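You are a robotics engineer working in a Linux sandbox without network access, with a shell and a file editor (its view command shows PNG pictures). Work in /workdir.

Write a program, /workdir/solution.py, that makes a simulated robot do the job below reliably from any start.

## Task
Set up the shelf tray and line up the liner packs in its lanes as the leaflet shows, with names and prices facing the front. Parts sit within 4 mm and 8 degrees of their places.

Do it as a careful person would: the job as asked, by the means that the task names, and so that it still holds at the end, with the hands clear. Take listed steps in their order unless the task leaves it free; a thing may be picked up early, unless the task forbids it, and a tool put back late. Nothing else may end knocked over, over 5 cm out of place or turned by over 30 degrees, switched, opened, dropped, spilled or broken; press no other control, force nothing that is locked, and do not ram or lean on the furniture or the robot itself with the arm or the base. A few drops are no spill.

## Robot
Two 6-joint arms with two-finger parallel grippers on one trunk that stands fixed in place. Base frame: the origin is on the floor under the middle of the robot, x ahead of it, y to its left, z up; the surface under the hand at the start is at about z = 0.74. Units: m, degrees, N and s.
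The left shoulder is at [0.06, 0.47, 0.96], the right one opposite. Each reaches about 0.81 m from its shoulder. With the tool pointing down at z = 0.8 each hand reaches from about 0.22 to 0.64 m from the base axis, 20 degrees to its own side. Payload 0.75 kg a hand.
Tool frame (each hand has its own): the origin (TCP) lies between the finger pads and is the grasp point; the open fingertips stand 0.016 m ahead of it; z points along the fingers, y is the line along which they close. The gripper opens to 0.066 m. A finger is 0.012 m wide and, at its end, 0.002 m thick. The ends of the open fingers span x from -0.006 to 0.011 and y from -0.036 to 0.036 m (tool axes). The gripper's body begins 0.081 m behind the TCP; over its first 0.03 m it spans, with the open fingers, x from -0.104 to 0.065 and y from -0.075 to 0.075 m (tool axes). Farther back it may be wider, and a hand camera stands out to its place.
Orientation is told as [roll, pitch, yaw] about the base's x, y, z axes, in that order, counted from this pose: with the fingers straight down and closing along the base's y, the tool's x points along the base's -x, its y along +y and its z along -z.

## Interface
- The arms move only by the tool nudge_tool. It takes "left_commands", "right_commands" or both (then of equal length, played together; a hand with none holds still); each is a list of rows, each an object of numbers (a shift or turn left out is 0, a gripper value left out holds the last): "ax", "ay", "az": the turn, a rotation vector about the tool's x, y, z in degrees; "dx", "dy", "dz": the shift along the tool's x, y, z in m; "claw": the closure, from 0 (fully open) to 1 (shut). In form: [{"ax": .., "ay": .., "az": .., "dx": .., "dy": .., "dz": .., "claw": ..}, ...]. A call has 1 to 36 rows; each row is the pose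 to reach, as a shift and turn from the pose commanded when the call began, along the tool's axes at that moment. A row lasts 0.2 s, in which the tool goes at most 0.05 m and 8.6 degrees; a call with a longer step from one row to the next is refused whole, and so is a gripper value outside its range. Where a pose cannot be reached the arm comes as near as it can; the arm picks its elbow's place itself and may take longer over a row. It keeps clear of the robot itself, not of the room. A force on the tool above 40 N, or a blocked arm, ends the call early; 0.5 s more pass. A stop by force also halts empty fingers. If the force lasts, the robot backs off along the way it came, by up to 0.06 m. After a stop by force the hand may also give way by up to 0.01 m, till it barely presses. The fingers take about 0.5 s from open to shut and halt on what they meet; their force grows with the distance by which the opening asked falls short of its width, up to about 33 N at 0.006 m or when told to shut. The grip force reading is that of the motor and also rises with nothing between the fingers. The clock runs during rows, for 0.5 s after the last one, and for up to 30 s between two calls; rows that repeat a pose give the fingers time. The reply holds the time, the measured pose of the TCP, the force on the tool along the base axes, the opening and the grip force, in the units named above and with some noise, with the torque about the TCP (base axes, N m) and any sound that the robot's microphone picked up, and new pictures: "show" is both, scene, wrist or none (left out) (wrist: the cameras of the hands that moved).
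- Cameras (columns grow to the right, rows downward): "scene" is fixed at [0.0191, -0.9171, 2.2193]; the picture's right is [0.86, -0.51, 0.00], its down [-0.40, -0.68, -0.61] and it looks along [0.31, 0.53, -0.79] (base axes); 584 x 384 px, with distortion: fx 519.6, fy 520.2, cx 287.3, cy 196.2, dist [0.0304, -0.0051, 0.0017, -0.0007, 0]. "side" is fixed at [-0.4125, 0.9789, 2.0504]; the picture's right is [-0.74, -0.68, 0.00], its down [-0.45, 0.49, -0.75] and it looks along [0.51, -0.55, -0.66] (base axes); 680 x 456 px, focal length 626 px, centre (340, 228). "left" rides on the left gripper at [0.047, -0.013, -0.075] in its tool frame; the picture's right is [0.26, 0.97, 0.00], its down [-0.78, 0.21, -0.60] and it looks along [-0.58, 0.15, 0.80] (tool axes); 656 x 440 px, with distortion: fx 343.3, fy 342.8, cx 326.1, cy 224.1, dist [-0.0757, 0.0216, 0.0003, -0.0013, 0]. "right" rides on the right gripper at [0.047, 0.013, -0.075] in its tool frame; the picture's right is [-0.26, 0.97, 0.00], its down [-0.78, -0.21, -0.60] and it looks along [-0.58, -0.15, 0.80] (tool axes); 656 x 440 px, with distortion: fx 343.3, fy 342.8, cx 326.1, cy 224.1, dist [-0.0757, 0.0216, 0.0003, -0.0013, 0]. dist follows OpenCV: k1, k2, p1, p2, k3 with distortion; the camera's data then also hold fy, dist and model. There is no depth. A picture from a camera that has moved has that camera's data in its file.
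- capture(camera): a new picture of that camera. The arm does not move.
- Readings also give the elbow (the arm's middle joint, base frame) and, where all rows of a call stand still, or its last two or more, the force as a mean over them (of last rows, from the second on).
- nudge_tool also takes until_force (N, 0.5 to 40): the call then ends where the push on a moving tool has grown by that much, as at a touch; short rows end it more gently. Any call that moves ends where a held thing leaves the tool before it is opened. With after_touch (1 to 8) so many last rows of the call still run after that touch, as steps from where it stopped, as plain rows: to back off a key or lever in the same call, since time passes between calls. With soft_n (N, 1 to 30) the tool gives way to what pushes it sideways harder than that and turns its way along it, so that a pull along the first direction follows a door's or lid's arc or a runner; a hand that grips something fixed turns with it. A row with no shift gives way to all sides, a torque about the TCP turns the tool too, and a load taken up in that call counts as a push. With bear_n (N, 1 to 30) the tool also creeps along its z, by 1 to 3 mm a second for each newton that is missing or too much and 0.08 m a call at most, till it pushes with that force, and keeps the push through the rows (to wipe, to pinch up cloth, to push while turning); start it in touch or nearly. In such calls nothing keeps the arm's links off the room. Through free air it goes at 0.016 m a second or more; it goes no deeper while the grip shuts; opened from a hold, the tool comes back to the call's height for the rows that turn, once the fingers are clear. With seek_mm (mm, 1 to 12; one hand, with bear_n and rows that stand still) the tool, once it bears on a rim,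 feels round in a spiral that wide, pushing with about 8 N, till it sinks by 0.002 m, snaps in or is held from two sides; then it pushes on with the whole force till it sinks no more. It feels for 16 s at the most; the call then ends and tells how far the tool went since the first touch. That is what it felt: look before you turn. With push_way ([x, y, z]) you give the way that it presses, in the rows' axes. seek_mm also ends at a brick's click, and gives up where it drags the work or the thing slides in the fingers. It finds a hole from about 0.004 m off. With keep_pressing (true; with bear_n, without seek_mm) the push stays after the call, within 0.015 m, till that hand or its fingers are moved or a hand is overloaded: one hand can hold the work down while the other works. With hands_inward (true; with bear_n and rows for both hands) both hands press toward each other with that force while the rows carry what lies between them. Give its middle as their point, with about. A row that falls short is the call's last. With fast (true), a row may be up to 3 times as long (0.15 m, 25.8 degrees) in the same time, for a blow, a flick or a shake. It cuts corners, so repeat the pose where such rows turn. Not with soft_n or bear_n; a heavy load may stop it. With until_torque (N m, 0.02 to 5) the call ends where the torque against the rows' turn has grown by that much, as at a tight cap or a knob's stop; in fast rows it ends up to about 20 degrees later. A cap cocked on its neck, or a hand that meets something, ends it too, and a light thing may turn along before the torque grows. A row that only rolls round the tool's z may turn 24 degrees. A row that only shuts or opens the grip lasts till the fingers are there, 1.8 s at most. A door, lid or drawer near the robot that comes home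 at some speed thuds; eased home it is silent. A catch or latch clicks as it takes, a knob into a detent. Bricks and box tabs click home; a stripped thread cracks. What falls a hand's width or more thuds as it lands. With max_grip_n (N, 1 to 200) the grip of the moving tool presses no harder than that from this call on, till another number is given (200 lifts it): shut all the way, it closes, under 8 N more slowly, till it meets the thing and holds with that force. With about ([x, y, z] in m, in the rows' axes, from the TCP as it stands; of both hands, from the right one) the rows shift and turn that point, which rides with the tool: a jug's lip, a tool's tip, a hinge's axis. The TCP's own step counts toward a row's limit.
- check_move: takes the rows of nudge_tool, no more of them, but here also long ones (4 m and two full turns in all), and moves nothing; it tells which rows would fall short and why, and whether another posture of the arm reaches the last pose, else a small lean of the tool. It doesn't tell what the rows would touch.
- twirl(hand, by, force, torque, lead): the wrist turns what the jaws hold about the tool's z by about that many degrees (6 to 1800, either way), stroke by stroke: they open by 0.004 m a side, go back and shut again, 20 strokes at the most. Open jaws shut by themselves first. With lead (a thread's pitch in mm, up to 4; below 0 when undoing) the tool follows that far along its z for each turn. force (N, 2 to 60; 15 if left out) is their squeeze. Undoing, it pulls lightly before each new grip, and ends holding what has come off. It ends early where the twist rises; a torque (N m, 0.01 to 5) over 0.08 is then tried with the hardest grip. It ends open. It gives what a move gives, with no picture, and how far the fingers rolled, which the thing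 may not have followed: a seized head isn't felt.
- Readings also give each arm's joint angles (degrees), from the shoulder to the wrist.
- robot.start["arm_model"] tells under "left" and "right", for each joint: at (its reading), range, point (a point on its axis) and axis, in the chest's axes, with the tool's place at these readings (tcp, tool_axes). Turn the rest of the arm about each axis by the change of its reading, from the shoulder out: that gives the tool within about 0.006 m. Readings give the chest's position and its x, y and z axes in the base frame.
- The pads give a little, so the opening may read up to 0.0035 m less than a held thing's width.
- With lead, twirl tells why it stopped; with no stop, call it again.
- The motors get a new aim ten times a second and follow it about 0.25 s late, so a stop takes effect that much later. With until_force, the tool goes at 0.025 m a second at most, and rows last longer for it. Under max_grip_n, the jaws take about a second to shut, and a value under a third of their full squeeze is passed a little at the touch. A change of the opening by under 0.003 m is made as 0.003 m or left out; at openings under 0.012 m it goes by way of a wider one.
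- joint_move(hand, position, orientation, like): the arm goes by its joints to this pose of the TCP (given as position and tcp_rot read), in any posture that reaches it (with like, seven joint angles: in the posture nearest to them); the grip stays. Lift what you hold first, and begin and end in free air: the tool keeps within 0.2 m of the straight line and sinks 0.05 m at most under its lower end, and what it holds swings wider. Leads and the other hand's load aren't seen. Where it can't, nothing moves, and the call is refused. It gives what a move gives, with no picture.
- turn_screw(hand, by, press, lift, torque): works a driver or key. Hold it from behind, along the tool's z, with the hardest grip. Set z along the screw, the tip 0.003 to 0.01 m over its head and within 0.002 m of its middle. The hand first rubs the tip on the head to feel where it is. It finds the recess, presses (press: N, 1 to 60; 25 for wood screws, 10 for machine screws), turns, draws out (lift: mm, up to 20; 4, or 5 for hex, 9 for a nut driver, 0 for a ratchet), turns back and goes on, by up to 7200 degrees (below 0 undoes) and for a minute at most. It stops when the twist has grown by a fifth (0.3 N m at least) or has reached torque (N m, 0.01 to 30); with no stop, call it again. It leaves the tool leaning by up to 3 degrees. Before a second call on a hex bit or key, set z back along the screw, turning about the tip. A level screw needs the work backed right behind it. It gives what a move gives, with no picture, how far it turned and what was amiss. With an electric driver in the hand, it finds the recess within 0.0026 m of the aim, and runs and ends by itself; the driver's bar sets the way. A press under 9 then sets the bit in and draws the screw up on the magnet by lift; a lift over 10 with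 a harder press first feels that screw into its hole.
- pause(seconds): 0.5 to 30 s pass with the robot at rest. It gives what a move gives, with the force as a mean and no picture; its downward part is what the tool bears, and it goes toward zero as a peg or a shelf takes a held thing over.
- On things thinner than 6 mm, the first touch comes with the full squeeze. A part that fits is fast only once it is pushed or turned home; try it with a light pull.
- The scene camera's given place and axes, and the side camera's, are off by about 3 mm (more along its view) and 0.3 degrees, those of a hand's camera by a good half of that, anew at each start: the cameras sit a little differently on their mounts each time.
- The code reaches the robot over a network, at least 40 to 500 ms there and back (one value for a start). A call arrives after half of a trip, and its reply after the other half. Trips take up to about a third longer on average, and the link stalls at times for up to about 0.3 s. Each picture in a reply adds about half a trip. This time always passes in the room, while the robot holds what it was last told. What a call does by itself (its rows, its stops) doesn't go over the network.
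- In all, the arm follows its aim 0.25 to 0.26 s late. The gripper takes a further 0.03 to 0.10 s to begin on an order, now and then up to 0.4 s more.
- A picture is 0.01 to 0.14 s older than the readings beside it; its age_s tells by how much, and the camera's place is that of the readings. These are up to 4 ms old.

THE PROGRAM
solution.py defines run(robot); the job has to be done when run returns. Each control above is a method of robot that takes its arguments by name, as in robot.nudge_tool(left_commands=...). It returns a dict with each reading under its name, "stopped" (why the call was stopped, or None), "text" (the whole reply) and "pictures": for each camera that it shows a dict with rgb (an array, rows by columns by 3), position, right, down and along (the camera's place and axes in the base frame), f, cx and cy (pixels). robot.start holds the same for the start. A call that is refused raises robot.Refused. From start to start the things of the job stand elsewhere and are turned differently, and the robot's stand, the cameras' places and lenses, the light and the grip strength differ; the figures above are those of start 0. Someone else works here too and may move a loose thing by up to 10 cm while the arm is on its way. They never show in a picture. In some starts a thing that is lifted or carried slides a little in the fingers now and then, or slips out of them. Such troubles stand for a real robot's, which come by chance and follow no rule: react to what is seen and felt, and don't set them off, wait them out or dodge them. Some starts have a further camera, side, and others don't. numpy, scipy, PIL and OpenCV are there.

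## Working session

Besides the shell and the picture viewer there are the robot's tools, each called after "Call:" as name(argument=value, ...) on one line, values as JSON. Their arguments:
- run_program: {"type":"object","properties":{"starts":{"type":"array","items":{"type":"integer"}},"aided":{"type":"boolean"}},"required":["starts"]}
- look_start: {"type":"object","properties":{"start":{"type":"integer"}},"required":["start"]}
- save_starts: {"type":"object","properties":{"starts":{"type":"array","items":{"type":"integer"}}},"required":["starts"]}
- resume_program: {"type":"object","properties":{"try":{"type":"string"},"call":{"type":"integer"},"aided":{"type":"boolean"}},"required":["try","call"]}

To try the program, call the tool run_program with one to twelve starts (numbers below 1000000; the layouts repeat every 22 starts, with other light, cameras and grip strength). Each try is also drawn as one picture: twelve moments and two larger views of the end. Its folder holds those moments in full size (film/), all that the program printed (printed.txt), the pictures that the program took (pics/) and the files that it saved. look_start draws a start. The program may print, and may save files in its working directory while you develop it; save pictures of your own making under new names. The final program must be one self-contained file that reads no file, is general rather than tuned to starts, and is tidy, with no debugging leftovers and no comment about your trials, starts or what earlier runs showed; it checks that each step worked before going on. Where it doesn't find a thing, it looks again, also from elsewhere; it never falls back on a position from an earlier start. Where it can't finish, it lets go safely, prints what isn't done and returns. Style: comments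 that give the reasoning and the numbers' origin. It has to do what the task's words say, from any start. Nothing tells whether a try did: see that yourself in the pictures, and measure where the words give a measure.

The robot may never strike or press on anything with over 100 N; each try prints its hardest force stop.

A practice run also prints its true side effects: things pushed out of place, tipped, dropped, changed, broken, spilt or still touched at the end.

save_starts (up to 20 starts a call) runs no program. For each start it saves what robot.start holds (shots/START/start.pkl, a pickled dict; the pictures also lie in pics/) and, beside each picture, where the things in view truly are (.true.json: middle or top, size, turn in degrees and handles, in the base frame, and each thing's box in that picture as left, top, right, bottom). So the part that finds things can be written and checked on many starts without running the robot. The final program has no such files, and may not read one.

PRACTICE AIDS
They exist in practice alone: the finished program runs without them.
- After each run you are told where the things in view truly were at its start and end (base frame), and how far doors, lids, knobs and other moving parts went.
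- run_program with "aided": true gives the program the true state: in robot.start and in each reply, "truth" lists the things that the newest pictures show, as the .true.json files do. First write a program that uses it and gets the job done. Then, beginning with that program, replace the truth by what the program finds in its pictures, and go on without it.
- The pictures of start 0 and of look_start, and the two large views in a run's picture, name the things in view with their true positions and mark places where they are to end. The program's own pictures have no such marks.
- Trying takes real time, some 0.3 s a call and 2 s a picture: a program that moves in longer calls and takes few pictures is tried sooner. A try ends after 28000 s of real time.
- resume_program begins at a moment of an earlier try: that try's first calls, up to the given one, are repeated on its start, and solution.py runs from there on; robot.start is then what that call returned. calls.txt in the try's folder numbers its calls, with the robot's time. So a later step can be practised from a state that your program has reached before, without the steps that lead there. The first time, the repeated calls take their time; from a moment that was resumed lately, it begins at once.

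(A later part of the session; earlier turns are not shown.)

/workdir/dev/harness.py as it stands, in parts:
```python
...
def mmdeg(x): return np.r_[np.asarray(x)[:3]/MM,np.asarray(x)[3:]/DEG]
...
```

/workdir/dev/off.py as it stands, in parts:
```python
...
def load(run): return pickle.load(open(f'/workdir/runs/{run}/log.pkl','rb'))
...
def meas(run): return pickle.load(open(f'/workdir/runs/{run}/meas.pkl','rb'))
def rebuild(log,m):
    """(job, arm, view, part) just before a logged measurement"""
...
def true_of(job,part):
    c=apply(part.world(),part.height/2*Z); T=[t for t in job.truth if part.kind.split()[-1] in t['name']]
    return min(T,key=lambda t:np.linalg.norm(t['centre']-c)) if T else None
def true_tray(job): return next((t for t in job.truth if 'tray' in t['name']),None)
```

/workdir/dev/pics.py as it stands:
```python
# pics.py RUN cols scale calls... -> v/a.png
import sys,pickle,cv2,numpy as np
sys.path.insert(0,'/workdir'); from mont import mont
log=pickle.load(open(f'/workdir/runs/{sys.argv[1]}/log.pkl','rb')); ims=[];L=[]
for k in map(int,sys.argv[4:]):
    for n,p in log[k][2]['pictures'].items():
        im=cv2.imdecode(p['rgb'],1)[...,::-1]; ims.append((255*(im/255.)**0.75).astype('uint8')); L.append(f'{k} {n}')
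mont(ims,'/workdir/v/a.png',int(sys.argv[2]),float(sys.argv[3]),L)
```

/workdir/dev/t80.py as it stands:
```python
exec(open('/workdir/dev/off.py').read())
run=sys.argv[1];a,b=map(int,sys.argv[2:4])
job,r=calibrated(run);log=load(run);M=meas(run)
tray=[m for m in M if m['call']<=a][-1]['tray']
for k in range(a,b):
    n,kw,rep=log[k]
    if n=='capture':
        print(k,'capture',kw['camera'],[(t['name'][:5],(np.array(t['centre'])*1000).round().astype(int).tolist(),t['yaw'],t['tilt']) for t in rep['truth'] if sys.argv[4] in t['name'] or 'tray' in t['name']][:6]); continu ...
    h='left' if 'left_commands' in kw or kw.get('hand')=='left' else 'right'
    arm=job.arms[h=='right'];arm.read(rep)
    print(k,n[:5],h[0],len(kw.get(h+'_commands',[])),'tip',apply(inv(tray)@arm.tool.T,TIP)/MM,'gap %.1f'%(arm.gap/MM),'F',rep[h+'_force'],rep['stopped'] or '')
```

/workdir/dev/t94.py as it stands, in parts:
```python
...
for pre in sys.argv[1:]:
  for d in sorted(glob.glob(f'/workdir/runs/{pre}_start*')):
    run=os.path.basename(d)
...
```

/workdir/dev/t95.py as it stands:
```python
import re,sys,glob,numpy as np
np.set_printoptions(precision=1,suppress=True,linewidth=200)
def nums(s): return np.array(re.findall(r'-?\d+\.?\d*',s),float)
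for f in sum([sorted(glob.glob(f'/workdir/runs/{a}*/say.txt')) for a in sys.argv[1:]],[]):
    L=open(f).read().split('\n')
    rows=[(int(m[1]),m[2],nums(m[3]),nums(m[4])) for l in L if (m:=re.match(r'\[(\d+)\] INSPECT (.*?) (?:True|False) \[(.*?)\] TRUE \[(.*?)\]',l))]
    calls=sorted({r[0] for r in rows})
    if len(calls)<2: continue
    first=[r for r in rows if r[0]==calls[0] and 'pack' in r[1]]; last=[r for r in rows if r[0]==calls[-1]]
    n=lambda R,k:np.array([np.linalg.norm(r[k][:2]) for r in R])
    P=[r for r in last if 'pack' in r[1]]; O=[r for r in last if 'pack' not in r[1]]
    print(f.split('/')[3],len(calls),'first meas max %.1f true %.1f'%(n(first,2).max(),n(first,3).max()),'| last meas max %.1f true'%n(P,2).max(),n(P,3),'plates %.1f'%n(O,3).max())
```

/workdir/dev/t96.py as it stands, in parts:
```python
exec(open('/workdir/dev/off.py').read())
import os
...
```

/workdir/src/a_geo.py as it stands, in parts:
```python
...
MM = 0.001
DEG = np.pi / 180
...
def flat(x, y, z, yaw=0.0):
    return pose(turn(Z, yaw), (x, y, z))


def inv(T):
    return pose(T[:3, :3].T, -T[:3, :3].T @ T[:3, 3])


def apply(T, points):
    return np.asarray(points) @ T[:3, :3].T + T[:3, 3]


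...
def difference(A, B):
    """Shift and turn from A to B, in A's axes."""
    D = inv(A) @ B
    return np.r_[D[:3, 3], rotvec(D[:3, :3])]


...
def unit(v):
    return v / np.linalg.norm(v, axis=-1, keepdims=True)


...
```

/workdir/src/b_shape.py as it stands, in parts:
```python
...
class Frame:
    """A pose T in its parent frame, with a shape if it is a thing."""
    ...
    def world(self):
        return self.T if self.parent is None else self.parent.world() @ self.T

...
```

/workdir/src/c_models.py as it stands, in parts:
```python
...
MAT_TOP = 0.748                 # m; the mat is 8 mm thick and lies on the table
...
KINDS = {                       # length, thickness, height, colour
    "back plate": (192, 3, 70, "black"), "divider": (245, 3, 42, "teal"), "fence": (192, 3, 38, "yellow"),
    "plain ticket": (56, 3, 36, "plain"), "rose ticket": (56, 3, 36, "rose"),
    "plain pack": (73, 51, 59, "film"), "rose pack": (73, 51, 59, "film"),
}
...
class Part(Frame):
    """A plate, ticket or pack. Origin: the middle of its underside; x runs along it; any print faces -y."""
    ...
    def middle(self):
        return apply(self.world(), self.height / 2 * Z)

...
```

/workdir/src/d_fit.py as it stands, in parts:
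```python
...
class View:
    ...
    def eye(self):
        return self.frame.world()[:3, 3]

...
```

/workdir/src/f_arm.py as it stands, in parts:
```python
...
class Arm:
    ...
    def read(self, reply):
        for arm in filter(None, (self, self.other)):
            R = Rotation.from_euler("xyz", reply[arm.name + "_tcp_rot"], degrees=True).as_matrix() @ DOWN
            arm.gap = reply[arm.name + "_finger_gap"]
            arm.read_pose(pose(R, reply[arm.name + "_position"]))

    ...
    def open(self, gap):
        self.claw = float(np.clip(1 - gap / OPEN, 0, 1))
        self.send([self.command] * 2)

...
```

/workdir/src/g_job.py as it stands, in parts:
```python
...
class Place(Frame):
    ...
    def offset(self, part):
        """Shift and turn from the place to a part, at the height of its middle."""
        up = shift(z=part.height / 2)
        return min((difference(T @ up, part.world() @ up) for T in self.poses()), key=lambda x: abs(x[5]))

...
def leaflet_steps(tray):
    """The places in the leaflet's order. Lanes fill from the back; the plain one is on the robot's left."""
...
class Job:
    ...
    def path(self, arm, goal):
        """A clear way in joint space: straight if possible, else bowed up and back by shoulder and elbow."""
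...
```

```bash
cd /workdir && head -48 runs/042_start57/printed.txt | cut -c1-190; python3 dev/t80.py 042_start57 265 297 divider 2>&1 | grep -v capture | cut -c1-160 | head -30
```

```text
[260]     fit tray ok 0.83 n=163 moved [-0.4 -1.3 -0.8 -0.   0.   0.1] sd [0.1 0.2 0.3 0.1 0.1 0.1]
[260]     fit divider ok 0.87 n=120 moved [ 1.1  8.3  0.1 -0.6 -0.2  3.3] sd [0.4 0.3 0.5 0.3 0.2 0.2]
[260]    measure r True divider[443,61,754,3]  true-est [-1.9 -8.9  6.4] yaw -88.0 tilt 3
[263]     fit tray ok 0.95 n=176 moved [-0.   0.2 -0.7 -0.  -0.1  0.1] sd [0.1 0.1 0.2 0.1 0.1 0.1]
[263]     fit divider ok 0.94 n=134 moved [ 1.3  8.7  0.1 -1.  -0.3  3.5] sd [0.5 0.4 0.5 0.3 0.2 0.2]
[263]    measure r True divider[443,61,754,4]  true-est [-2.  -9.7  6.4] yaw -88.0 tilt 3
[265]     fit tray ok 0.77 n=166 moved [ 0.9 -0.1 -0.1 -0.   0.  -0.1] sd [0.2 0.2 0.3 0.1 0.1 0.1]
[265]     fit divider BAD 0.26 n=24 moved [-0.7  4.7  0.  -1.9 -0.   0.4] sd [1.8 0.7 0.5 1.1 0.2 0.4]
[265]     fit divider ok 0.87 n=86 moved [-0.2  3.   8.9  0.3 -5.   0.4] sd [1.2 1.4 2.3 0.6 0.8 0.6]
[265]    measure r True divider[443,56,762,1]  true-est [ 0.3 -3.4 -2.3] yaw -88.0 tilt 3
second False [-1.9  0.7  9.1  0.1 -5.1  0.1] TRUE [2.  3.  6.5] yaw -88.0 tilt 3
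[265] grasp L divider[443,56,762,1] tip [ 0.  0. 22.] tilt 6 lean -0 cam 0.1
[268]     fit tray ok 0.92 n=206 moved [-0.3  0.3 -0.2 -0.1  0.  -0.1] sd [0.1 0.2 0.2 0.1 0.1 0.1]
[268]     fit divider ok 0.94 n=132 moved [ 3.4 -1.5 -0.   0.4 -0.  -0.4] sd [0.4 0.3 0.5 0.3 0.2 0.2]
[268]    measure l True divider[444,54,753,0]  true-est [-2.8 -2.1  6.5] yaw -88.0 tilt 3
[275]   picked True gap 2.0
[277]  put at [7.9 0.  5.5] tip [-1.2  0.  19.7] tilt 6 lean -0 cam 0.1
[281]     fit tray ok 0.95 n=125 moved [-0.3 -0.5  0.1  0.  -0.   0.1] sd [0.3 0.2 0.3 0.1 0.1 0.1]
[281]     fit divider ok 1.00 n=57 moved [ 2.   1.7  3.5 -0.2 -2.9  0.3] sd [0.4 0.9 1.4 0.5 0.7 0.4]
[281]     fit divider ok 1.00 n=57 moved [-0.   0.   0.1 -0.1  0.1 -0. ] sd [0.4 0.9 1.4 0.5 0.7 0.4]
[281]    measure r True divider[444,58,792,1] held true-est [-3.1 -7.2  2.4] yaw -90.0 tilt 3
[288]     fit tray ok 0.89 n=90 moved [-0.4 -0.2  0.1  0.  -0.   0.1] sd [0.3 0.2 0.3 0.1 0.1 0.1]
[288]     fit divider ok 1.00 n=22 moved [-0.4 -0.2 -0.3  0.1  0.3 -0. ] sd [1.  1.1 1.6 1.2 1.1 0.5]
[288]    measure r True divider[441,56,750,1] held true-est [-3.1 -7.5  3.5] yaw -90.0 tilt 1
[292]     fit tray ok 0.92 n=107 moved [ 0.   0.1  0.1  0.  -0.  -0. ] sd [0.3 0.2 0.3 0.1 0.1 0.1]
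[292]     fit divider ok 1.00 n=104 moved [-0.5  0.1  0.1 -3.4  0.   0. ] sd [0.5 0.4 0.5 0.4 0.2 0.2]
[292]    measure r True divider[441,54,754,1]  true-est [-3.1 -5.7  0.5] yaw -90.0 tilt 4
[296]     fit tray ok 0.88 n=197 moved [ 0.5 -1.3 -0.  -0.  -0.  -0.1] sd [0.1 0.2 0.2 0.1 0.1 0.1]
[296]     fit divider ok 0.99 n=136 moved [-0.6 -1.4  0.1 -3.8 -0.  -0.1] sd [0.3 0.2 0.4 0.3 0.2 0.1]
[296]    measure l True divider[441,53,754,0]  true-est [-3.  -4.4  0.5] yaw -90.0 tilt 4
[296]   released divider[441,53,754,0] true-est [-3.  -4.4  0.5] yaw -90.0 tilt 4
[296] DONE divider [-1.1  1.4  0.2 -4.  -0.1 -0. ] TRUE [-1.   1.   0.5] yaw -90.0 tilt 4 t 828.0
[296] grasp R divider[593,-205,748,1] tip [ 0.  0. 22.] tilt 24 lean -0 cam 0.4
[299]     fit divider ok 1.00 n=88 moved [-0.3  0.7 -0.  -0.3  0.  -0.4] sd [0.2 0.9 0.2 1.3 0.1 0.1]
[299]    measure r True divider[593,-204,748,0]  true-est [-4.6 -5.6  0. ] yaw -90.0 tilt 0
[304]   picked True gap 2.0
[306]  put at [  7.9 -88.4   5.5] tip [ 0.  -0.  20.2] tilt 24 lean 0 cam 0.4
[310]     fit tray ok 0.97 n=228 moved [-1.1  1.5 -0.  -0.1 -0.  -0.1] sd [0.1 0.1 0.1 0.1 0.1 0.1]
[310]     fit divider ok 0.97 n=142 moved [-1.2  0.2 -0.5  0.3 -0.2 -0.1] sd [0.4 0.4 0.3 0.4 0.3 0.4]
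[310]    measure l True divider[441,-35,787,0] held true-est [-2.2 -4.7  0.8] yaw -90.0 tilt 0
[316]     fit tray ok 0.97 n=173 moved [ 0.3 -0.   0.  -0.  -0.  -0. ] sd [0.1 0.1 0.2 0.1 0.1 0.1]
[316]     fit divider ok 0.95 n=96 moved [ 0.  -0.2  0.  -0.4  0.3 -0. ] sd [0.5 0.7 0.7 0.5 0.4 0.4]
[316]    measure l True divider[441,-34,753,1] held true-est [-2.8 -5.1  0.5] yaw -90.0 tilt 0
[320]     fit tray ok 0.95 n=169 moved [-0. -0. -0. -0. -0.  0.] sd [0.1 0.1 0.2 0.1 0.1 0.1]
[320]     fit divider ok 0.99 n=128 moved [-0.6 -0.4 -0.1  4.1  0.   0.1] sd [0.4 0.5 0.4 0.5 0.2 0.3]
[320]    measure l True divider[441,-34,753,0]  true-est [-2.3 -4.2  0.6] yaw -90.0 tilt 4
[324]     fit tray ok 0.86 n=158 moved [ 0.5 -0.2 -0.2  0.1 -0.  -0. ] sd [0.2 0.2 0.3 0.1 0.1 0.1]
[324]     fit divider ok 1.00 n=154 moved [-0.1  2.   0.1  4.   0.  -0. ] sd [0.4 0.2 0.4 0.2 0.2 0.1]
Traceback (most recent call last):
  File "/workdir/dev/t80.py", line 3, in <module>
    job,r=calibrated(run);log=load(run);M=meas(run)
          ~~~~~~~~~~^^^^^
  File "<string>", line 9, in calibrated
FileNotFoundError: [Errno 2] No such file or directory: '/workdir/runs/042_start57/cal.pkl'
```

```bash
cd /workdir && cat > dev/t97.py <<'EOF'
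exec(open('/workdir/dev/off.py').read())
import sys,glob,os,collections
D=collections.defaultdict(list)
for pre in sys.argv[1:]:
  for d in sorted(glob.glob(f'/workdir/runs/{pre}_start*')):
    run=os.path.basename(d); M=meas(run)
    tray=Frame(np.eye(4)); places=leaflet_steps(tray)
    for m in M:
        if m['part'] is None or not m['ok'] or m['by']!='check': continue
        kind,_,tag,_=m['before']['parts'][m['part']]
        if kind.endswith('pack') or tag!='tray' or m['part'] not in m['before']['places']: continue
        pl=places[m['before']['places'].index(m['part'])]; tray.T=m['tray']
        x=pl.offset(Part(kind,m['T'])); 
        if abs(x[1])<0.02: D[kind].append((run,m['call'],mmdeg(x),x[5]*KINDS[kind][0]/2))
for k,v in D.items():
    A=np.array([r[2] for r in v]); e=np.array([r[3] for r in v])
    print(k,len(v),'sd',A.std(0),'end by yaw sd %.2f'%e.std(),'largest',np.sort(np.abs(e))[-6:])
    for r in v:
        if abs(r[3])>1.0 or np.linalg.norm(r[2][:2])>3.2: print('     ',r[0],r[1],r[2],round(r[3],1))
EOF
python3 dev/t97.py 030 031 032 037 040 041
```

```text
back plate 60 sd [0.3 0.8 0.4 1.  0.1 0.1] end by yaw sd 0.15 largest [0.3 0.3 0.3 0.4 0.4 0.4]
divider 181 sd [0.6 0.9 0.5 2.3 0.1 0.1] end by yaw sd 0.23 largest [0.6 0.6 0.6 0.7 0.7 0.9]
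fence 130 sd [0.6 2.  0.3 3.3 0.  0.1] end by yaw sd 0.20 largest [0.5 0.5 0.6 0.6 0.6 0.7]
      040_start48 737 [-1.2  3.1  0.3 -1.7  0.  -0.3] -0.5
      041_start63 694 [-1.2  6.4  0.1 -3.8 -0.   0.1] 0.2
      041_start63 696 [-0.   3.8 -0.2 -1.5 -0.  -0.4] -0.6
      041_start63 788 [ 0.8  3.4 -0.4 -2.2  0.1 -0.2] -0.3
      041_start63 790 [ 0.2  3.8 -0.5 -4.   0.1  0. ] 0.0
      041_start63 792 [ 0.   3.8 -0.5 -2.5  0.1 -0.2] -0.3
      041_start63 837 [ 0.7  4.2 -0.2 -0.4  0.1 -0. ] -0.1
plain ticket 271 sd [43.9  0.6  0.2  0.6  0.1  0.1] end by yaw sd 0.04 largest [0.1 0.1 0.1 0.2 0.2 0.2]
      030_start10 796 [88.7  0.2  0.  -0.3 -0.  -0.1] -0.1
      030_start10 798 [88.6  0.2  0.  -0.9 -0.  -0.1] -0.0
      030_start10 800 [89.1  0.3  0.1 -0.7 -0.  -0.2] -0.1
      030_start10 803 [89.3  0.3 -0.1 -0.4 -0.  -0.3] -0.2
      030_start12 748 [88.   0.4 -0.1 -0.4 -0.   0. ] 0.0
      030_start12 750 [87.8  0.4 -0.1 -0.6 -0.1 -0. ] -0.0
      030_start12 752 [88.3  0.6 -0.  -0.4 -0.1 -0. ] -0.0
      030_start12 754 [87.9  0.3  0.  -1.  -0.1 -0. ] -0.0
      030_start12 759 [87.7  0.2 -0.3 -0.8 -0.   0.1] 0.0
      030_start13 775 [88.6  0.7 -0.2 -0.2 -0.  -0.1] -0.0
      030_start13 782 [88.2  0.5 -0.4 -0.6 -0.   0. ] 0.0
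      030_start14 843 [88.1  0.3 -0.1 -0.3 -0.1  0. ] 0.0
      030_start14 845 [88.2  0.6 -0.1 -0.2 -0.1 -0. ] -0.0
      030_start14 847 [87.9  0.6 -0.1 -0.2 -0.1  0. ] 0.0
      030_start14 852 [87.8  0.4 -0.1  0.3 -0.1 -0. ] -0.0
      030_start15 716 [87.9  1.5  0.2 -1.9 -0.  -0.1] -0.0
      030_start15 718 [88.4  1.3  0.3 -2.1 -0.1 -0.1] -0.1
      030_start15 720 [88.2  1.7  0.2 -2.  -0.1 -0.1] -0.0
      030_start15 722 [88.   1.4  0.3 -2.8 -0.5 -0.1] -0.0
      030_start15 725 [87.9  1.9  0.2 -1.  -0.1 -0.1] -0.1
      030_start16 961 [88.3  0.7 -0.2 -0.4 -0.1 -0. ] -0.0
      030_start16 963 [87.9  0.6 -0.1  0.  -0.1  0. ] 0.0
      030_start16 966 [88.2  0.3 -0.  -0.4 -0.1 -0. ] -0.0
      031_start17 954 [87.8  0.3  0.6  0.4 -0.1  0.1] 0.1
      031_start17 956 [87.9  0.6  0.4 -0.  -0.1  0. ] 0.0
      031_start17 958 [88.   0.2  0.4 -0.4 -0.1 -0.1] -0.0
      031_start17 963 [87.7  0.2  0.1 -0.2 -0.1 -0. ] -0.0
      031_start21 732 [88.1  2.   0.  -1.9 -0.1 -0. ] -0.0
      031_start21 734 [88.6  2.1  0.  -2.2 -0.1 -0.1] -0.0
      031_start21 739 [88.   2.5 -0.  -0.6 -0.1 -0.1] -0.0
      032_start26 822 [88.5  2.5  0.1 -2.6 -0.1 -0.1] -0.0
      032_start26 827 [87.9  2.6 -0.  -1.3 -0.1 -0.1] -0.1
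      032_start27 744 [88.1  0.3  0.1  0.2  0.   0. ] 0.0
      032_start27 746 [88.1  0.2  0.1 -0.7 -0.  -0. ] -0.0
      032_start27 748 [88.   0.4 -0.1 -0.4 -0.8 -0. ] -0.0
      032_start27 753 [87.7  0.2 -0.4 -0.8  0.  -0. ] -0.0
      032_start28 731 [88.5  0.4 -0.3  0.  -0.   0. ] 0.0
      032_start28 733 [88.4  0.2 -0.2 -0.6 -0.  -0. ] -0.0
      032_start28 735 [88.5 -0.1 -0.2  0.1 -0.   0. ] 0.0
      032_start28 738 [88.4  0.1 -0.1  0.  -0.  -0.1] -0.0
      032_start29 694 [88.1  0.7 -0.2 -0.3 -0.1 -0. ] -0.0
      032_start29 696 [87.9  0.5 -0.2 -0.9 -0.1 -0. ] -0.0
      032_start29 701 [87.5  0.3 -0.2 -0.4 -0.1 -0.1] -0.0
      032_start30 663 [88.4  2.4  0.1 -2.2 -0.   0. ] 0.0
      032_start30 665 [88.3  2.4 -0.  -1.7  0.  -0.1] -0.0
      032_start30 667 [88.5  2.3  0.1 -2.4 -0.  -0. ] -0.0
      032_start30 672 [88.3  2.9 -0.2 -0.3 -0.  -0.1] -0.0
      032_start31 680 [88.   0.1  0.2  0.1 -0.   0.1] 0.1
      032_start31 682 [87.7  0.3  0.1  0.5  0.   0. ] 0.0
      032_start31 684 [88.1  0.3  0.1 -0.2 -0.   0. ] 0.0
      032_start31 689 [87.6 -0.2 -0.1 -0.5  0.   0.2] 0.1
      032_start32 726 [88.5  0.3  0.2  0.2 -0.1  0. ] 0.0
      032_start32 728 [88.6  0.3  0.2 -0.2 -0.1 -0.1] -0.0
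      032_start32 730 [88.3  0.4  0.5 -0.  -0.   0.1] 0.0
      032_start32 735 [88.8 -0.  -0.1 -0.6 -0.  -0. ] -0.0
      032_start34 746 [88.   0.2  0.3 -0.3 -0.  -0. ] -0.0
      032_start34 748 [88.   0.2  0.3  0.  -0.   0. ] 0.0
      032_start34 750 [88.5  0.4  0.3 -0.3 -0.  -0. ] -0.0
      032_start34 752 [88.2  0.3  0.3 -0.2 -0.   0. ] 0.0
      032_start34 757 [88.3  0.1  0.1 -0.6 -0.   0.1] 0.0
      032_start35 726 [88.   0.2 -0.1 -0.4 -0.1 -0. ] -0.0
      032_start35 728 [87.8  0.7 -0.1 -0.  -0.1 -0. ] -0.0
      032_start35 730 [87.7  0.7 -0.1  0.  -0.1  0.1] 0.0
      032_start35 735 [87.6  0.2 -0.2 -0.6 -0.1  0. ] 0.0
      032_start36 683 [87.8  0.2  0.3  0.2 -0.1  0. ] 0.0
      032_start36 685 [88.1  0.2  0.3 -0.5 -0.1 -0. ] -0.0
      032_start36 687 [87.7  0.3  0.2 -0.3 -0.1 -0. ] -0.0
      032_start36 692 [87.7  0.   0.  -0.2 -0.   0. ] 0.0
      037_start20 699 [87.9  0.   0.4 -0.1 -0.   0. ] 0.0
      037_start20 701 [88.   0.4  0.4 -0.  -0.   0. ] 0.0
      037_start20 703 [87.7  0.2  0.2 -0.3 -0.   0. ] 0.0
      037_start20 710 [87.4  0.3 -0.3 -0.4 -0.   0. ] 0.0
      037_start22 886 [88.5 -0.1 -0.2 -0.2 -0.  -0. ] -0.0
      037_start22 888 [88.1  0.4 -0.2  0.1 -0.   0. ] 0.0
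      037_start22 890 [88.3  0.4 -0.2  0.2 -0.   0.1] 0.0
      037_start22 895 [87.8  0.1 -0.3  0.2 -0.  -0. ] -0.0
      037_start37 689 [88.1  0.5 -0.  -0.2 -0.   0. ] 0.0
      037_start37 691 [88.2  0.4 -0.1  0.1 -0.   0. ] 0.0
      037_start37 693 [88.1  0.5 -0.1 -0.8 -0.  -0. ] -0.0
      037_start37 698 [88.   0.5 -0.1 -0.7 -0.   0. ] 0.0
      037_start39 753 [88.2  0.3  0.2  0.6 -0.   0.1] 0.0
      037_start39 755 [88.   0.1  0.2  0.3 -0.   0.1] 0.1
      037_start39 757 [87.9  0.   0.1 -0.4 -0.   0.1] 0.0
      037_start39 764 [87.7  0.  -0.1 -0.2 -0.   0.1] 0.1
      037_start42 722 [88.2  0.4  0.1 -0.3  0.  -0. ] -0.0
      037_start42 724 [88.4  0.4 -0.  -0.3  0.  -0. ] -0.0
      037_start42 726 [88.   0.3 -0.  -0.1  0.  -0. ] -0.0
      037_start42 733 [87.8  1.  -0.2 -1.   0.  -0.1] -0.0
      037_start43 811 [88.3  0.3 -0.3 -0.8 -0.1 -0. ] -0.0
      037_start43 813 [88.5  0.3 -0.4  0.2 -0.1  0. ] 0.0
      037_start43 815 [88.2  0.7 -0.4 -0.4 -0.1 -0. ] -0.0
      037_start43 817 [88.7  0.3 -0.6 -0.4 -0.1 -0. ] -0.0
      037_start43 822 [87.6  0.1 -0.5 -0.5 -0.  -0. ] -0.0
      037_start44 800 [88.4  0.4  0.2 -0.9  0.  -0. ] -0.0
      037_start44 802 [88.9  0.7  0.2 -1.1  0.  -0. ] -0.0
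      037_start44 804 [88.   0.7  0.3 -1.  -0.7 -0. ] -0.0
      037_start44 809 [88.4  0.6 -0.1 -0.6  0.   0. ] 0.0
      040_start48 763 [87.9  0.8  0.  -0.3 -0.1 -0. ] -0.0
      040_start48 765 [88.2  0.6  0.1 -0.1 -0.1 -0. ] -0.0
      040_start48 767 [88.1  0.8  0.2 -0.6 -0.1 -0. ] -0.0
      040_start48 772 [88.5  0.8  0.  -0.9 -0.1 -0.1] -0.1
      040_start49 761 [88.   0.4  0.3 -1.2 -0.   0.1] 0.0
      040_start49 763 [88.3  0.5  0.3 -0.3 -0.  -0. ] -0.0
      040_start49 765 [88.4  0.6  0.3 -0.6 -0.  -0.1] -0.0
      040_start49 767 [88.2  0.6  0.2 -0.8 -0.  -0. ] -0.0
      040_start49 772 [88.2  0.4 -0.3 -1.  -0.  -0.1] -0.0
      040_start50 782 [88.5  0.4 -0.1 -0.7 -0.1 -0. ] -0.0
      040_start50 784 [88.4  0.1 -0.  -0.1 -0.1  0. ] 0.0
      040_start50 789 [88.4  0.2 -0.3 -0.4 -0.1  0.1] 0.0
      040_start51 709 [88.1  0.2 -0.  -0.5 -0.1  0.1] 0.0
      040_start51 711 [87.7  0.5  0.1  0.  -0.1  0. ] 0.0
      040_start51 713 [87.8  0.5 -0.2 -0.8 -1.4 -0.1] -0.0
      040_start51 718 [87.7  0.3 -0.  -0.5 -0.1  0.1] 0.0
      040_start52 711 [88.4  0.1  0.2 -0.4 -0.   0. ] 0.0
      040_start52 713 [88.7  0.3  0.2  0.1 -0.  -0. ] -0.0
      040_start52 720 [88.6 -0.  -0.1 -0.6 -0.   0. ] 0.0
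      040_start54 760 [88.4  0.1  0.4 -0.6 -0.  -0. ] -0.0
      040_start54 762 [88.6  0.2  0.4 -0.9 -0.  -0.1] -0.0
      040_start54 769 [88.6  0.1  0.  -0.7  0.   0. ] 0.0
      040_start56 662 [87.9  0.4  0.2 -0.3 -0.   0.1] 0.0
      040_start56 664 [88.1  0.5  0.1 -0.2 -0.  -0. ] -0.0
      040_start56 666 [88.2  0.5  0.2 -0.5 -0.  -0.1] -0.0
      040_start56 668 [88.1  0.6  0.1 -0.  -0.   0. ] 0.0
      040_start56 671 [88.1  0.5 -0.2 -0.9 -0.   0. ] 0.0
      040_start58 747 [88.4  0.2  0.2 -0.4 -0.  -0. ] -0.0
      040_start58 749 [88.5  0.5  0.1 -0.6 -0.  -0. ] -0.0
      040_start58 756 [88.2  0.2 -0.3 -1.2 -0.   0. ] 0.0
      041_start57 825 [88.5  0.3 -0.2 -0.1 -0.  -0. ] -0.0
      041_start57 827 [88.5  0.5 -0.1 -0.5 -0.  -0.1] -0.0
      041_start57 834 [89.1 -0.1  0.2 -0.2 -0.  -0. ] -0.0
      041_start61 743 [88.2  0.2 -0.1 -0.4 -0.1 -0. ] -0.0
      041_start61 745 [88.1  0.5 -0.2 -0.6 -0.1 -0. ] -0.0
      041_start61 747 [88.4  0.4 -0.2 -0.7 -0.1 -0. ] -0.0
      041_start61 752 [88.   0.2 -0.5 -0.8 -0.   0.1] 0.0
      041_start64 704 [88.5  0.5  0.2 -0.1  0.  -0. ] -0.0
      041_start64 706 [88.4  0.5  0.1 -1.   0.  -0. ] -0.0
      041_start64 708 [88.2  0.3  0.2 -0.7  0.  -0. ] -0.0
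      041_start64 713 [88.1  0.4 -0.  -0.4  0.  -0.1] -0.0
      041_start65 733 [87.9  2.   0.3 -2.  -0.  -0. ] -0.0
      041_start65 735 [88.2  2.1  0.3 -2.  -0.  -0.1] -0.0
      041_start65 737 [88.2  1.9  0.3 -3.  -0.  -0.1] -0.0
      041_start65 740 [88.2  2.3  0.1 -1.2 -0.  -0.1] -0.1
      041_start66 711 [88.5  0.1  0.1 -0.2 -0.   0. ] 0.0
      041_start66 713 [88.3  0.3  0.1 -0.2 -0.  -0. ] -0.0
      041_start66 715 [88.4  0.3  0.1 -0.2 -0.  -0. ] -0.0
      041_start66 718 [88.8  0.  -0.1 -0.3  0.5  0. ] 0.0
rose ticket 125 sd [0.8 1.  0.7 1.9 0.3 0.1] end by yaw sd 0.07 largest [0.2 0.2 0.2 0.2 0.2 0.2]
      032_start36 915 [-3.6 -1.7  0.1  0.6 -0.1  0.5] 0.2
```

```bash
cd /workdir && sed -n '/tray off goal/,$p' runs/041_start63/say.txt | tail -n +2 | awk '/INSPECT/ && !/pack|fence/ {next} {print}' | tail -58 | cut -c1-170; python3 dev/t95.py 041
```

```text
[727]    measure l False plain ticket[416,54,753,-90]  true-est [ 1.8 -5.5  0.5] yaw -90.0 tilt 0
[729]     fit plain ticket BAD 0.00 n=0 moved [0. 0. 0. 0. 0. 0.] sd [2.  3.  0.5 4.  0.2 0.7]
[729]     fit plain ticket BAD 0.00 n=0 moved [0. 0. 0. 0. 0. 0.] sd [2.  2.  5.  4.  4.  0.7]
[729]    measure l False plain ticket[416,54,753,-90]  true-est [ 1.7 -5.6  0.5] yaw -90.0 tilt 0
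[731]   released plain ticket[417,53,754,-90] true-est [ 1.  -5.2  0.5] yaw -90.0 tilt 0
[731] DONE plain ticket [ 0.   0.4 -0.4 -0.5  0.  -0.1] TRUE [0.2 0.8 0.5] yaw -90.0 tilt 0 t 1732.8
[731] grasp R rose ticket[417,-195,748,-90] tip [ 0.  0. 22.] tilt -6 lean 0 cam 0.1
[742]  put at [-136.8  -44.2    5.5] tip [-0.2 -0.  22.9] tilt -6 lean 0 cam 0.1
[753]     fit rose ticket BAD 0.00 n=0 moved [0. 0. 0. 0. 0. 0.] sd [2.2 1.3 2.  1.2 2.  0.5]
[753]     fit rose ticket BAD 0.00 n=0 moved [0. 0. 0. 0. 0. 0.] sd [ 7.6  1.3  6.   1.2 10.   0.5]
[753]    measure l False rose ticket[418,-35,754,-90] held true-est [ 0.4 -5.1 -0.1] yaw -90.0 tilt 0
[757]     fit rose ticket BAD 0.91 n=10 moved [ 0.4 -0.   0.  -1.1 -0.   0. ] sd [1.3 1.  0.5 2.6 0.2 0.6]
[757]     fit rose ticket BAD 1.00 n=10 moved [ 0.1 -0.1  0.6 -1.  -0.4 -0. ] sd [1.8 1.  2.  2.4 3.8 0.5]
[757]    measure l False rose ticket[417,-35,754,-90]  true-est [ 0.7 -5.   0.5] yaw -90.0 tilt 0
[759]   released rose ticket[417,-35,753,-90] true-est [ 0.6 -5.4  0.5] yaw -90.0 tilt 0
[759] DONE rose ticket [-0.2  0.3 -0.2 -0.7 -0.  -0.1] TRUE [-0.2  0.8  0.5] yaw -90.0 tilt 0 t 1790.8
[776]     fit tray BAD 0.48 n=121 moved [-0.3 -0.2 -0.  -0.  -0.  -0.1] sd [0.2 0.2 0.4 0.1 0.1 0.1]
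[780]     fit tray BAD 0.46 n=113 moved [-1.  -0.4 -0.  -0.  -0.  -0.1] sd [0.1 0.3 0.4 0.1 0.1 0.1]
[780]     fit tray BAD 0.56 n=140 moved [ 3.6 -3.2 -0.   0.   0.  -0.1] sd [0.1 0.4 0.4 0.1 0.1 0.1]
[780]     fit tray BAD 0.54 n=135 moved [ 3.6 -3.5  0.   0.   0.  -0.1] sd [0.1 0.4 0.4 0.1 0.1 0.1]
[784]     fit tray BAD 0.44 n=77 moved [ 1.1 -0.1 -0.   0.  -0.   0.1] sd [0.1 0.8 0.4 0.1 0.1 0.1]
[784]     fit tray BAD 0.45 n=80 moved [ 1.2 -3.1 -0.   0.  -0.   0.1] sd [0.1 0.6 0.4 0.1 0.1 0.1]
[784]     fit tray BAD 0.45 n=78 moved [ 1.2 -3.2 -0.   0.  -0.   0.1] sd [0.1 0.6 0.4 0.1 0.1 0.1]
[786]     fit tray BAD 0.60 n=80 moved [1.3 0.4 0.  0.  0.  0.1] sd [0.3 0.2 0.4 0.1 0.1 0.1]
[786]     fit tray BAD 0.60 n=81 moved [-2.1  0.5 -0.  -0.   0.   0.1] sd [0.3 0.2 0.4 0.1 0.1 0.1]
[786]     fit tray BAD 0.50 n=58 moved [ 29.6 -17.6   0.    0.    0.    0.2] sd [0.4 0.4 0.4 0.1 0.1 0.2]
[788]     fit tray BAD 0.61 n=119 moved [-1.1  0.6 -0.   0.  -0.   0.1] sd [0.3 0.1 0.4 0.1 0.1 0.1]
[796] INSPECT plain pack True [ 2.2 -1.1 -0.3 -0.   0.   0.7] TRUE [ 2.2 -2.   1. ] yaw -89.0 tilt 0
[796] INSPECT plain pack True [ 0.4 -0.8  0.5  0.3 -0.   0.2] TRUE [ 0.2 -0.8  1. ] yaw -90.0 tilt 0
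[796] INSPECT plain pack True [ 1.3  0.1 -0.2  0.   0.   0.7] TRUE [1.2 0.4 1. ] yaw -89.0 tilt 0
[796] INSPECT plain pack True [ 0.2 -0.1 -0.1  0.  -0.   0.6] TRUE [ 1.2 -0.4  1. ] yaw -89.0 tilt 0
[796] INSPECT rose pack True [-1.2 -1.1  0.   0.1  0.   2.3] TRUE [-1.2 -1.   1. ] yaw -90.0 tilt 0
[796] INSPECT rose pack True [ 2.   1.4 -0.4 -0.   0.   0.3] TRUE [ 1.8 -0.8  1. ] yaw -89.0 tilt 0
[796] INSPECT rose pack False [ 1.  -8.7 -0.5  0.1 -0.   0. ] TRUE [ 0.8 -0.6  1. ] yaw -90.0 tilt 0
[796] INSPECT rose pack False [ 0.8 -9.9 -0.5 -0.  -0.   0.3] TRUE [ 1.8 -0.4  1. ] yaw -89.0 tilt 0
[796] INSPECT fence False [ 0.   3.8 -0.5 -2.5  0.1 -0.2] TRUE [-0.  -6.   7.5] yaw 90.0 tilt 1
[796] slide right tip [ 0.  0. 50.] tilt -36 lean 0 cam 0.6 [array([ 1. , -8.7, -0.5,  0.1, -0. ,  0. ])]
[796] grasp R rose pack[524,-35,753,-90] tip [ 0.  0. 50.] tilt -36 lean 0 cam 0.6
[820]   released rose pack[533,-35,753,-90] true-est [ 0.3 -5.4  1.2] yaw -90.0 tilt 0
[820] DONE rose pack [-0.3  0.1 -0.4 -0.1 -0.  -0.1] TRUE [-0.2  0.4  1. ] yaw -90.0 tilt 0 t 1916.3
[820] slide right tip [ 0.  0. 50.] tilt -18 lean 0 cam 0.3 [array([ 0.8, -9.9, -0.5, -0. , -0. ,  0.3])]
[820] grasp R rose pack[463,-36,753,-89] tip [ 0.  0. 50.] tilt -18 lean 0 cam 0.3
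[835]   released rose pack[474,-36,753,-91] true-est [ 1.2 -5.9  1.1] yaw -90.0 tilt 0
[835] DONE rose pack [ 1.1  0.3 -0.1 -0.1 -0.1 -1.1] TRUE [1.8 1.6 1. ] yaw -90.0 tilt 0 t 1940.6
[835] grasp R fence[429,9,753,90] tip [-28.8   0.   24. ] tilt 6 lean -0 cam 0.1
[845]  put at [-122.     0.     8.5] tip [-29.2   0.   25. ] tilt 6 lean 0 cam 0.1
[860]   released fence[431,8,754,91] true-est [ 1.6 -5.3  0.5] yaw 90.0 tilt 5
[860] DONE fence [-0.9  2.3  0.  -0.8 -0.   0.4] TRUE [ 1.  -1.   0.5] yaw 90.0 tilt 5 t 2000.5
[885] INSPECT plain pack True [ 1.9 -1.3 -0.5 -0.1 -0.1  0.7] TRUE [ 1.2 -2.   1. ] yaw -89.0 tilt 0
[885] INSPECT plain pack True [ 0.2 -0.4 -0.3 -0.  -0.   0.4] TRUE [ 0.2 -1.8  1. ] yaw -90.0 tilt 0
[885] INSPECT plain pack True [ 1.   0.4 -0.5 -0.1  0.  -0.2] TRUE [ 1.2 -0.6  1. ] yaw -89.0 tilt 0
[885] INSPECT plain pack True [ 0.1 -0.  -0.  -0.1 -0.   0.6] TRUE [ 0.2 -0.4  1. ] yaw -89.0 tilt 0
[885] INSPECT rose pack True [-1.1 -0.9 -0.2 -0.1 -0.   1.6] TRUE [-1.2 -2.   1. ] yaw -90.0 tilt 0
[885] INSPECT rose pack True [ 0.1  1.8 -0.  -0.1 -0.   0.4] TRUE [-0.2  1.2  1. ] yaw -89.0 tilt 0
[885] INSPECT rose pack True [-0.3  0.3 -0.  -0.1 -0.  -0.2] TRUE [-0.2 -0.6  1. ] yaw -90.0 tilt 0
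[885] INSPECT rose pack True [ 0.9  2.9 -0.  -0.1 -0.   0.3] TRUE [1.8 2.6 1. ] yaw -89.0 tilt 0
[885] INSPECT fence True [-0.7  1.7 -0.2 -1.2 -0.   0.1] TRUE [ 1.  -1.   0.5] yaw 90.0 tilt 5
[885] FREE HANDS after None
041_start57 2 first meas max 2.5 true 4.0 | last meas max 2.2 true [1.2 2.3 1.6 1.3 0.8 2.5 0.6 1.6] plates 3.0
041_start59 2 first meas max 1.7 true 2.0 | last meas max 1.6 true [2.3 1.6 2.1 0.4 0.2 1.6 1.4 1.3] plates 2.9
041_start60 2 first meas max 2.6 true 2.6 | last meas max 3.1 true [1.2 2.  0.4 0.4 1.  1.1 0.6 2. ] plates 2.1
041_start61 2 first meas max 1.6 true 1.8 | last meas max 1.9 true [1.2 0.3 0.6 1.8 0.8 2.5 0.9 1.4] plates 1.4
041_start62 3 first meas max 9.4 true 9.4 | last meas max 2.3 true [1.5 1.3 2.1 1.1 2.8 1.6 2.  1.3] plates 2.5
041_start63 3 first meas max 1.9 true 2.2 | last meas max 3.0 true [2.3 1.8 1.3 0.4 2.3 1.2 0.6 3.2] plates 2.1
041_start64 2 first meas max 2.1 true 2.1 | last meas max 2.7 true [2.  1.4 1.3 1.3 2.1 2.  1.6 1.8] plates 2.2
041_start65 2 first meas max 1.4 true 1.8 | last meas max 1.6 true [1.3 1.4 2.3 1.3 1.  1.1 1.  0.6] plates 2.2
041_start66 2 first meas max 2.4 true 1.8 | last meas max 2.6 true [1.  0.3 1.  2.6 2.1 0.8 1.6 3.2] plates 2.2
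041_start67 2 first meas max 2.6 true 2.9 | last meas max 2.8 true [3.2 1.8 2.4 1.3 0.2 1.1 0.9 0.4] plates 1.5
041_start68 2 first meas max 1.9 true 2.3 | last meas max 2.2 true [2.3 2.2 2.3 1.8 2.  1.8 1.  0.4] plates 2.2
041_start69 2 first meas max 1.7 true 2.9 | last meas max 2.1 true [2.2 2.3 1.6 1.6 3.1 2.5 0.6 0.4] plates 2.0
```

```bash
cd /workdir && grep -E "^\[(6[6-9][0-9]|70[0-9])\]" runs/041_start63/say.txt | grep -v INSPECT | cut -c1-170; python3 dev/t80.py 041_start63 672 699 fence 2>&1 | cut -c1-170
```

```text
[663] tray off goal by [ 1.3  3.5 -0.1 -0.  -0.   0.2]
[663] grasp R fence[588,-365,748,0] tip [-57.6   0.   24. ] tilt 0 lean 0 cam 0.0
[673]  put at [-122.    -0.     8.5] tip [-57.8   0.   25. ] tilt -0 lean -0 cam 0.0
[698]   released fence[430,9,754,90] true-est [-5.7 -4.7  6.5] yaw 90.0 tilt 1
[698] DONE fence [-0.   0.8 -0.2  1.  -0.  -0.4] TRUE [-0.  -7.   6.5] yaw 90.0 tilt 1 t 1663.4
[698] grasp R plain ticket[417,-306,748,-90] tip [ 0.  0. 22.] tilt -24 lean 0 cam 0.4
672 nudge r 8 tip [ -23.6 -373.2   43.6] gap 1.9 F [10.9, 2.9, -2.2] 
673 nudge r 9 tip [ -24.4 -373.   107.7] gap 1.9 F [5.7, 1.3, -1.0] 
674 nudge r 22 tip [-126.2  -58.7  116.7] gap 1.9 F [0.2, 0.8, -1.5] 
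675 nudge r 8 tip [-124.4  -57.2   66.5] gap 1.9 F [7.3, 7.9, -1.4] 
676 nudge l 29 tip [ 13.9 163.6 215.5] gap 65.9 F [-0.2, -0.8, -1.2] 
677 capture left [('low f', [428, 4, 810], 90.0, 6), ('shelf', [554, 4, 757], -90.0, 0)]
678 nudge r 7 tip [-127.   -59.7   47.1] gap 1.9 F [-3.1, -4.3, -3.4] 
679 nudge r 5 tip [-125.4  -57.7   50.8] gap 1.9 F [9.2, 11.1, -0.2] 
680 nudge r 5 tip [-126.6  -59.9   48. ] gap 1.9 F [-9.4, -11.1, -3.4] 
681 nudge r 5 tip [-125.5  -58.5   50. ] gap 1.9 F [6.1, 7.5, -1.1] 
682 nudge r 10 tip [-121.8  -58.6   33.4] gap 1.9 F [6.5, 6.6, 0.5] 
683 capture left [('low f', [431, 2, 776], 90.0, 7), ('shelf', [554, 4, 757], -90.0, 0)]
684 nudge r 6 tip [-124.5  -57.4   55.6] gap 1.9 F [12.1, 13.1, -0.7] 
685 nudge r 5 tip [-127.1  -57.4   49.9] gap 1.9 F [8.8, 9.3, -1.7] 
686 nudge r 5 tip [-126.9  -58.4   50.2] gap 1.9 F [5.3, 7.1, -1.6] 
687 nudge r 5 tip [-127.5  -58.4   50.1] gap 1.9 F [6.1, 7.3, -1.2] 
688 nudge r 5 tip [-126.9  -58.6   50.3] gap 1.9 F [-0.9, -2.5, -2.3] 
689 nudge r 10 tip [-127.7  -57.1   35.8] gap 1.9 F [5.4, 5.5, 4.0] 
690 capture left [('low f', [424, 4, 779], 90.0, 5), ('shelf', [554, 4, 757], -90.0, 0)]
691 nudge r 2 tip [-126.7  -56.4   35.8] gap 5.6 F [6.4, 5.9, 2.1] 
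692 nudge r 9 tip [-127.1  -57.4   59.9] gap 5.6 F [2.4, 2.3, -2.1] 
693 nudge r 9 tip [-128.2  -57.9  121.1] gap 5.6 F [-7.0, -6.5, -4.8] 
694 capture left [('low f', [425, 4, 779], 90.0, 1), ('shelf', [554, 4, 757], -90.0, 0)]
695 nudge l 30 tip [-175.8  163.4  194.2] gap 65.9 F [5.5, -2.4, -2.2] 
696 capture left [('low f', [425, 4, 779], 90.0, 1), ('shelf', [554, 4, 757], -90.0, 0)]
697 nudge l 12 tip [-287.6  174.8  268.6] gap 65.9 F [2.2, -1.6, -2.2] 
698 capture left [('low f', [425, 4, 779], 90.0, 1), ('shelf', [554, 4, 757], -90.0, 0)]
```

```bash
cd /workdir && cat > dev/t98.py <<'EOF'
# t98 RUN a b: measurements of tray and part against the truth
exec(open('/workdir/dev/off.py').read())
run=sys.argv[1];a,b=map(int,sys.argv[2:4]); log=load(run)
for m in meas(run):
    if a<=m['call']<=b:
        job,arm,view,part=rebuild(log,m); tt=true_tray(job)
        if part is None: print(m['call'],m['by'],arm.name,'tray',m['ok'],'moved',mmdeg(difference(job.tray.T,m['tray']))); continue
        t=true_of(job,part); rel=lambda T:apply(inv(m['tray'])@T,part.height/2*Z)/MM
        s=unit(part.middle()-view.eye())
        tr=apply(inv(flat(*tt['centre'][:2],MAT_TOP,tt['yaw']+90)),np.array(t['centre']))/MM if t and tt else None
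        R=(inv(m['tray'])@m['T'])[:3,:3]
        print(m['call'],m['by'],arm.name,part.kind,m['ok'],'before',rel(part.world()),'after',rel(m['T']),'x-axis',R[:,0]/DEG,'true',tr,t and (t['yaw'],t['tilt']),'sight',s.round(2))
EOF
python3 dev/t98.py 041_start63 660 700; python3 dev/pics.py 041_start63 3 0.8 677 683 690 694 696 698
```

```text
663 check_tray left tray True moved [-0.2  0.2 -0.   0.  -0.   0. ]
666 check right fence True before [  33.8 -374.2   19. ] after [  34.4 -373.9   19. ] x-axis [57.3 -0.4  0. ] true None (0.0, 0) sight [ 0.6 -0.5 -0.7]
677 <genexpr> left tray True moved [-0.1  0.1  0.   0.   0.   0.1]
677 <genexpr> left fence True before [-124.     0.7   60.9] after [-123.8    0.6   61.4] x-axis [-0.1 57.3  0.3] true [-126.    0.   62.] (90.0, 6) sight [-0.5 -0.6 -0.6]
683 <genexpr> left tray True moved [-0.1  0.1 -0.  -0.  -0.   0. ]
683 <genexpr> left fence True before [-120.8   -1.    28. ] after [-120.8   -0.8   27.8] x-axis [-0.  57.3  0.1] true [-123.   -2.   28.] (90.0, 7) sight [-0.4 -0.6 -0.7]
690 <genexpr> left tray True moved [ 0.1 -0.1  0.   0.   0.   0.1]
690 <genexpr> left fence True before [-126.8    0.9   30.3] after [-126.9    0.9   31. ] x-axis [ 0.1 57.3  0.9] true [-130.    0.   31.] (90.0, 5) sight [-0.5 -0.6 -0.7]
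694 check left tray True moved [-0.2 -0.1  0.   0.   0.   0. ]
694 check left fence True before [-124.    -0.    27.4] after [-128.4   -1.2   24.6] x-axis [-0.1 57.3  0. ] true [-129.    0.   31.] (90.0, 1) sight [-0.5 -0.6 -0.7]
696 check left tray True moved [ 2.1  0.3  0.1  0.   0.  -0.3]
696 check left fence True before [-124.    -0.    27.4] after [-125.8   -0.    24.3] x-axis [ 0.4 57.3  0. ] true [-129.    0.   31.] (90.0, 1) sight [ 0.3 -0.7 -0.7]
698 check left tray True moved [ 0.5 -0.3  0.1  0.   0.   0. ]
698 check left fence True before [-124.     0.    27.4] after [-122.8   -0.    24.3] x-axis [ 0.4 57.3  0. ] true [-129.    0.   31.] (90.0, 1) sight [ 0.5 -0.5 -0.7]
```

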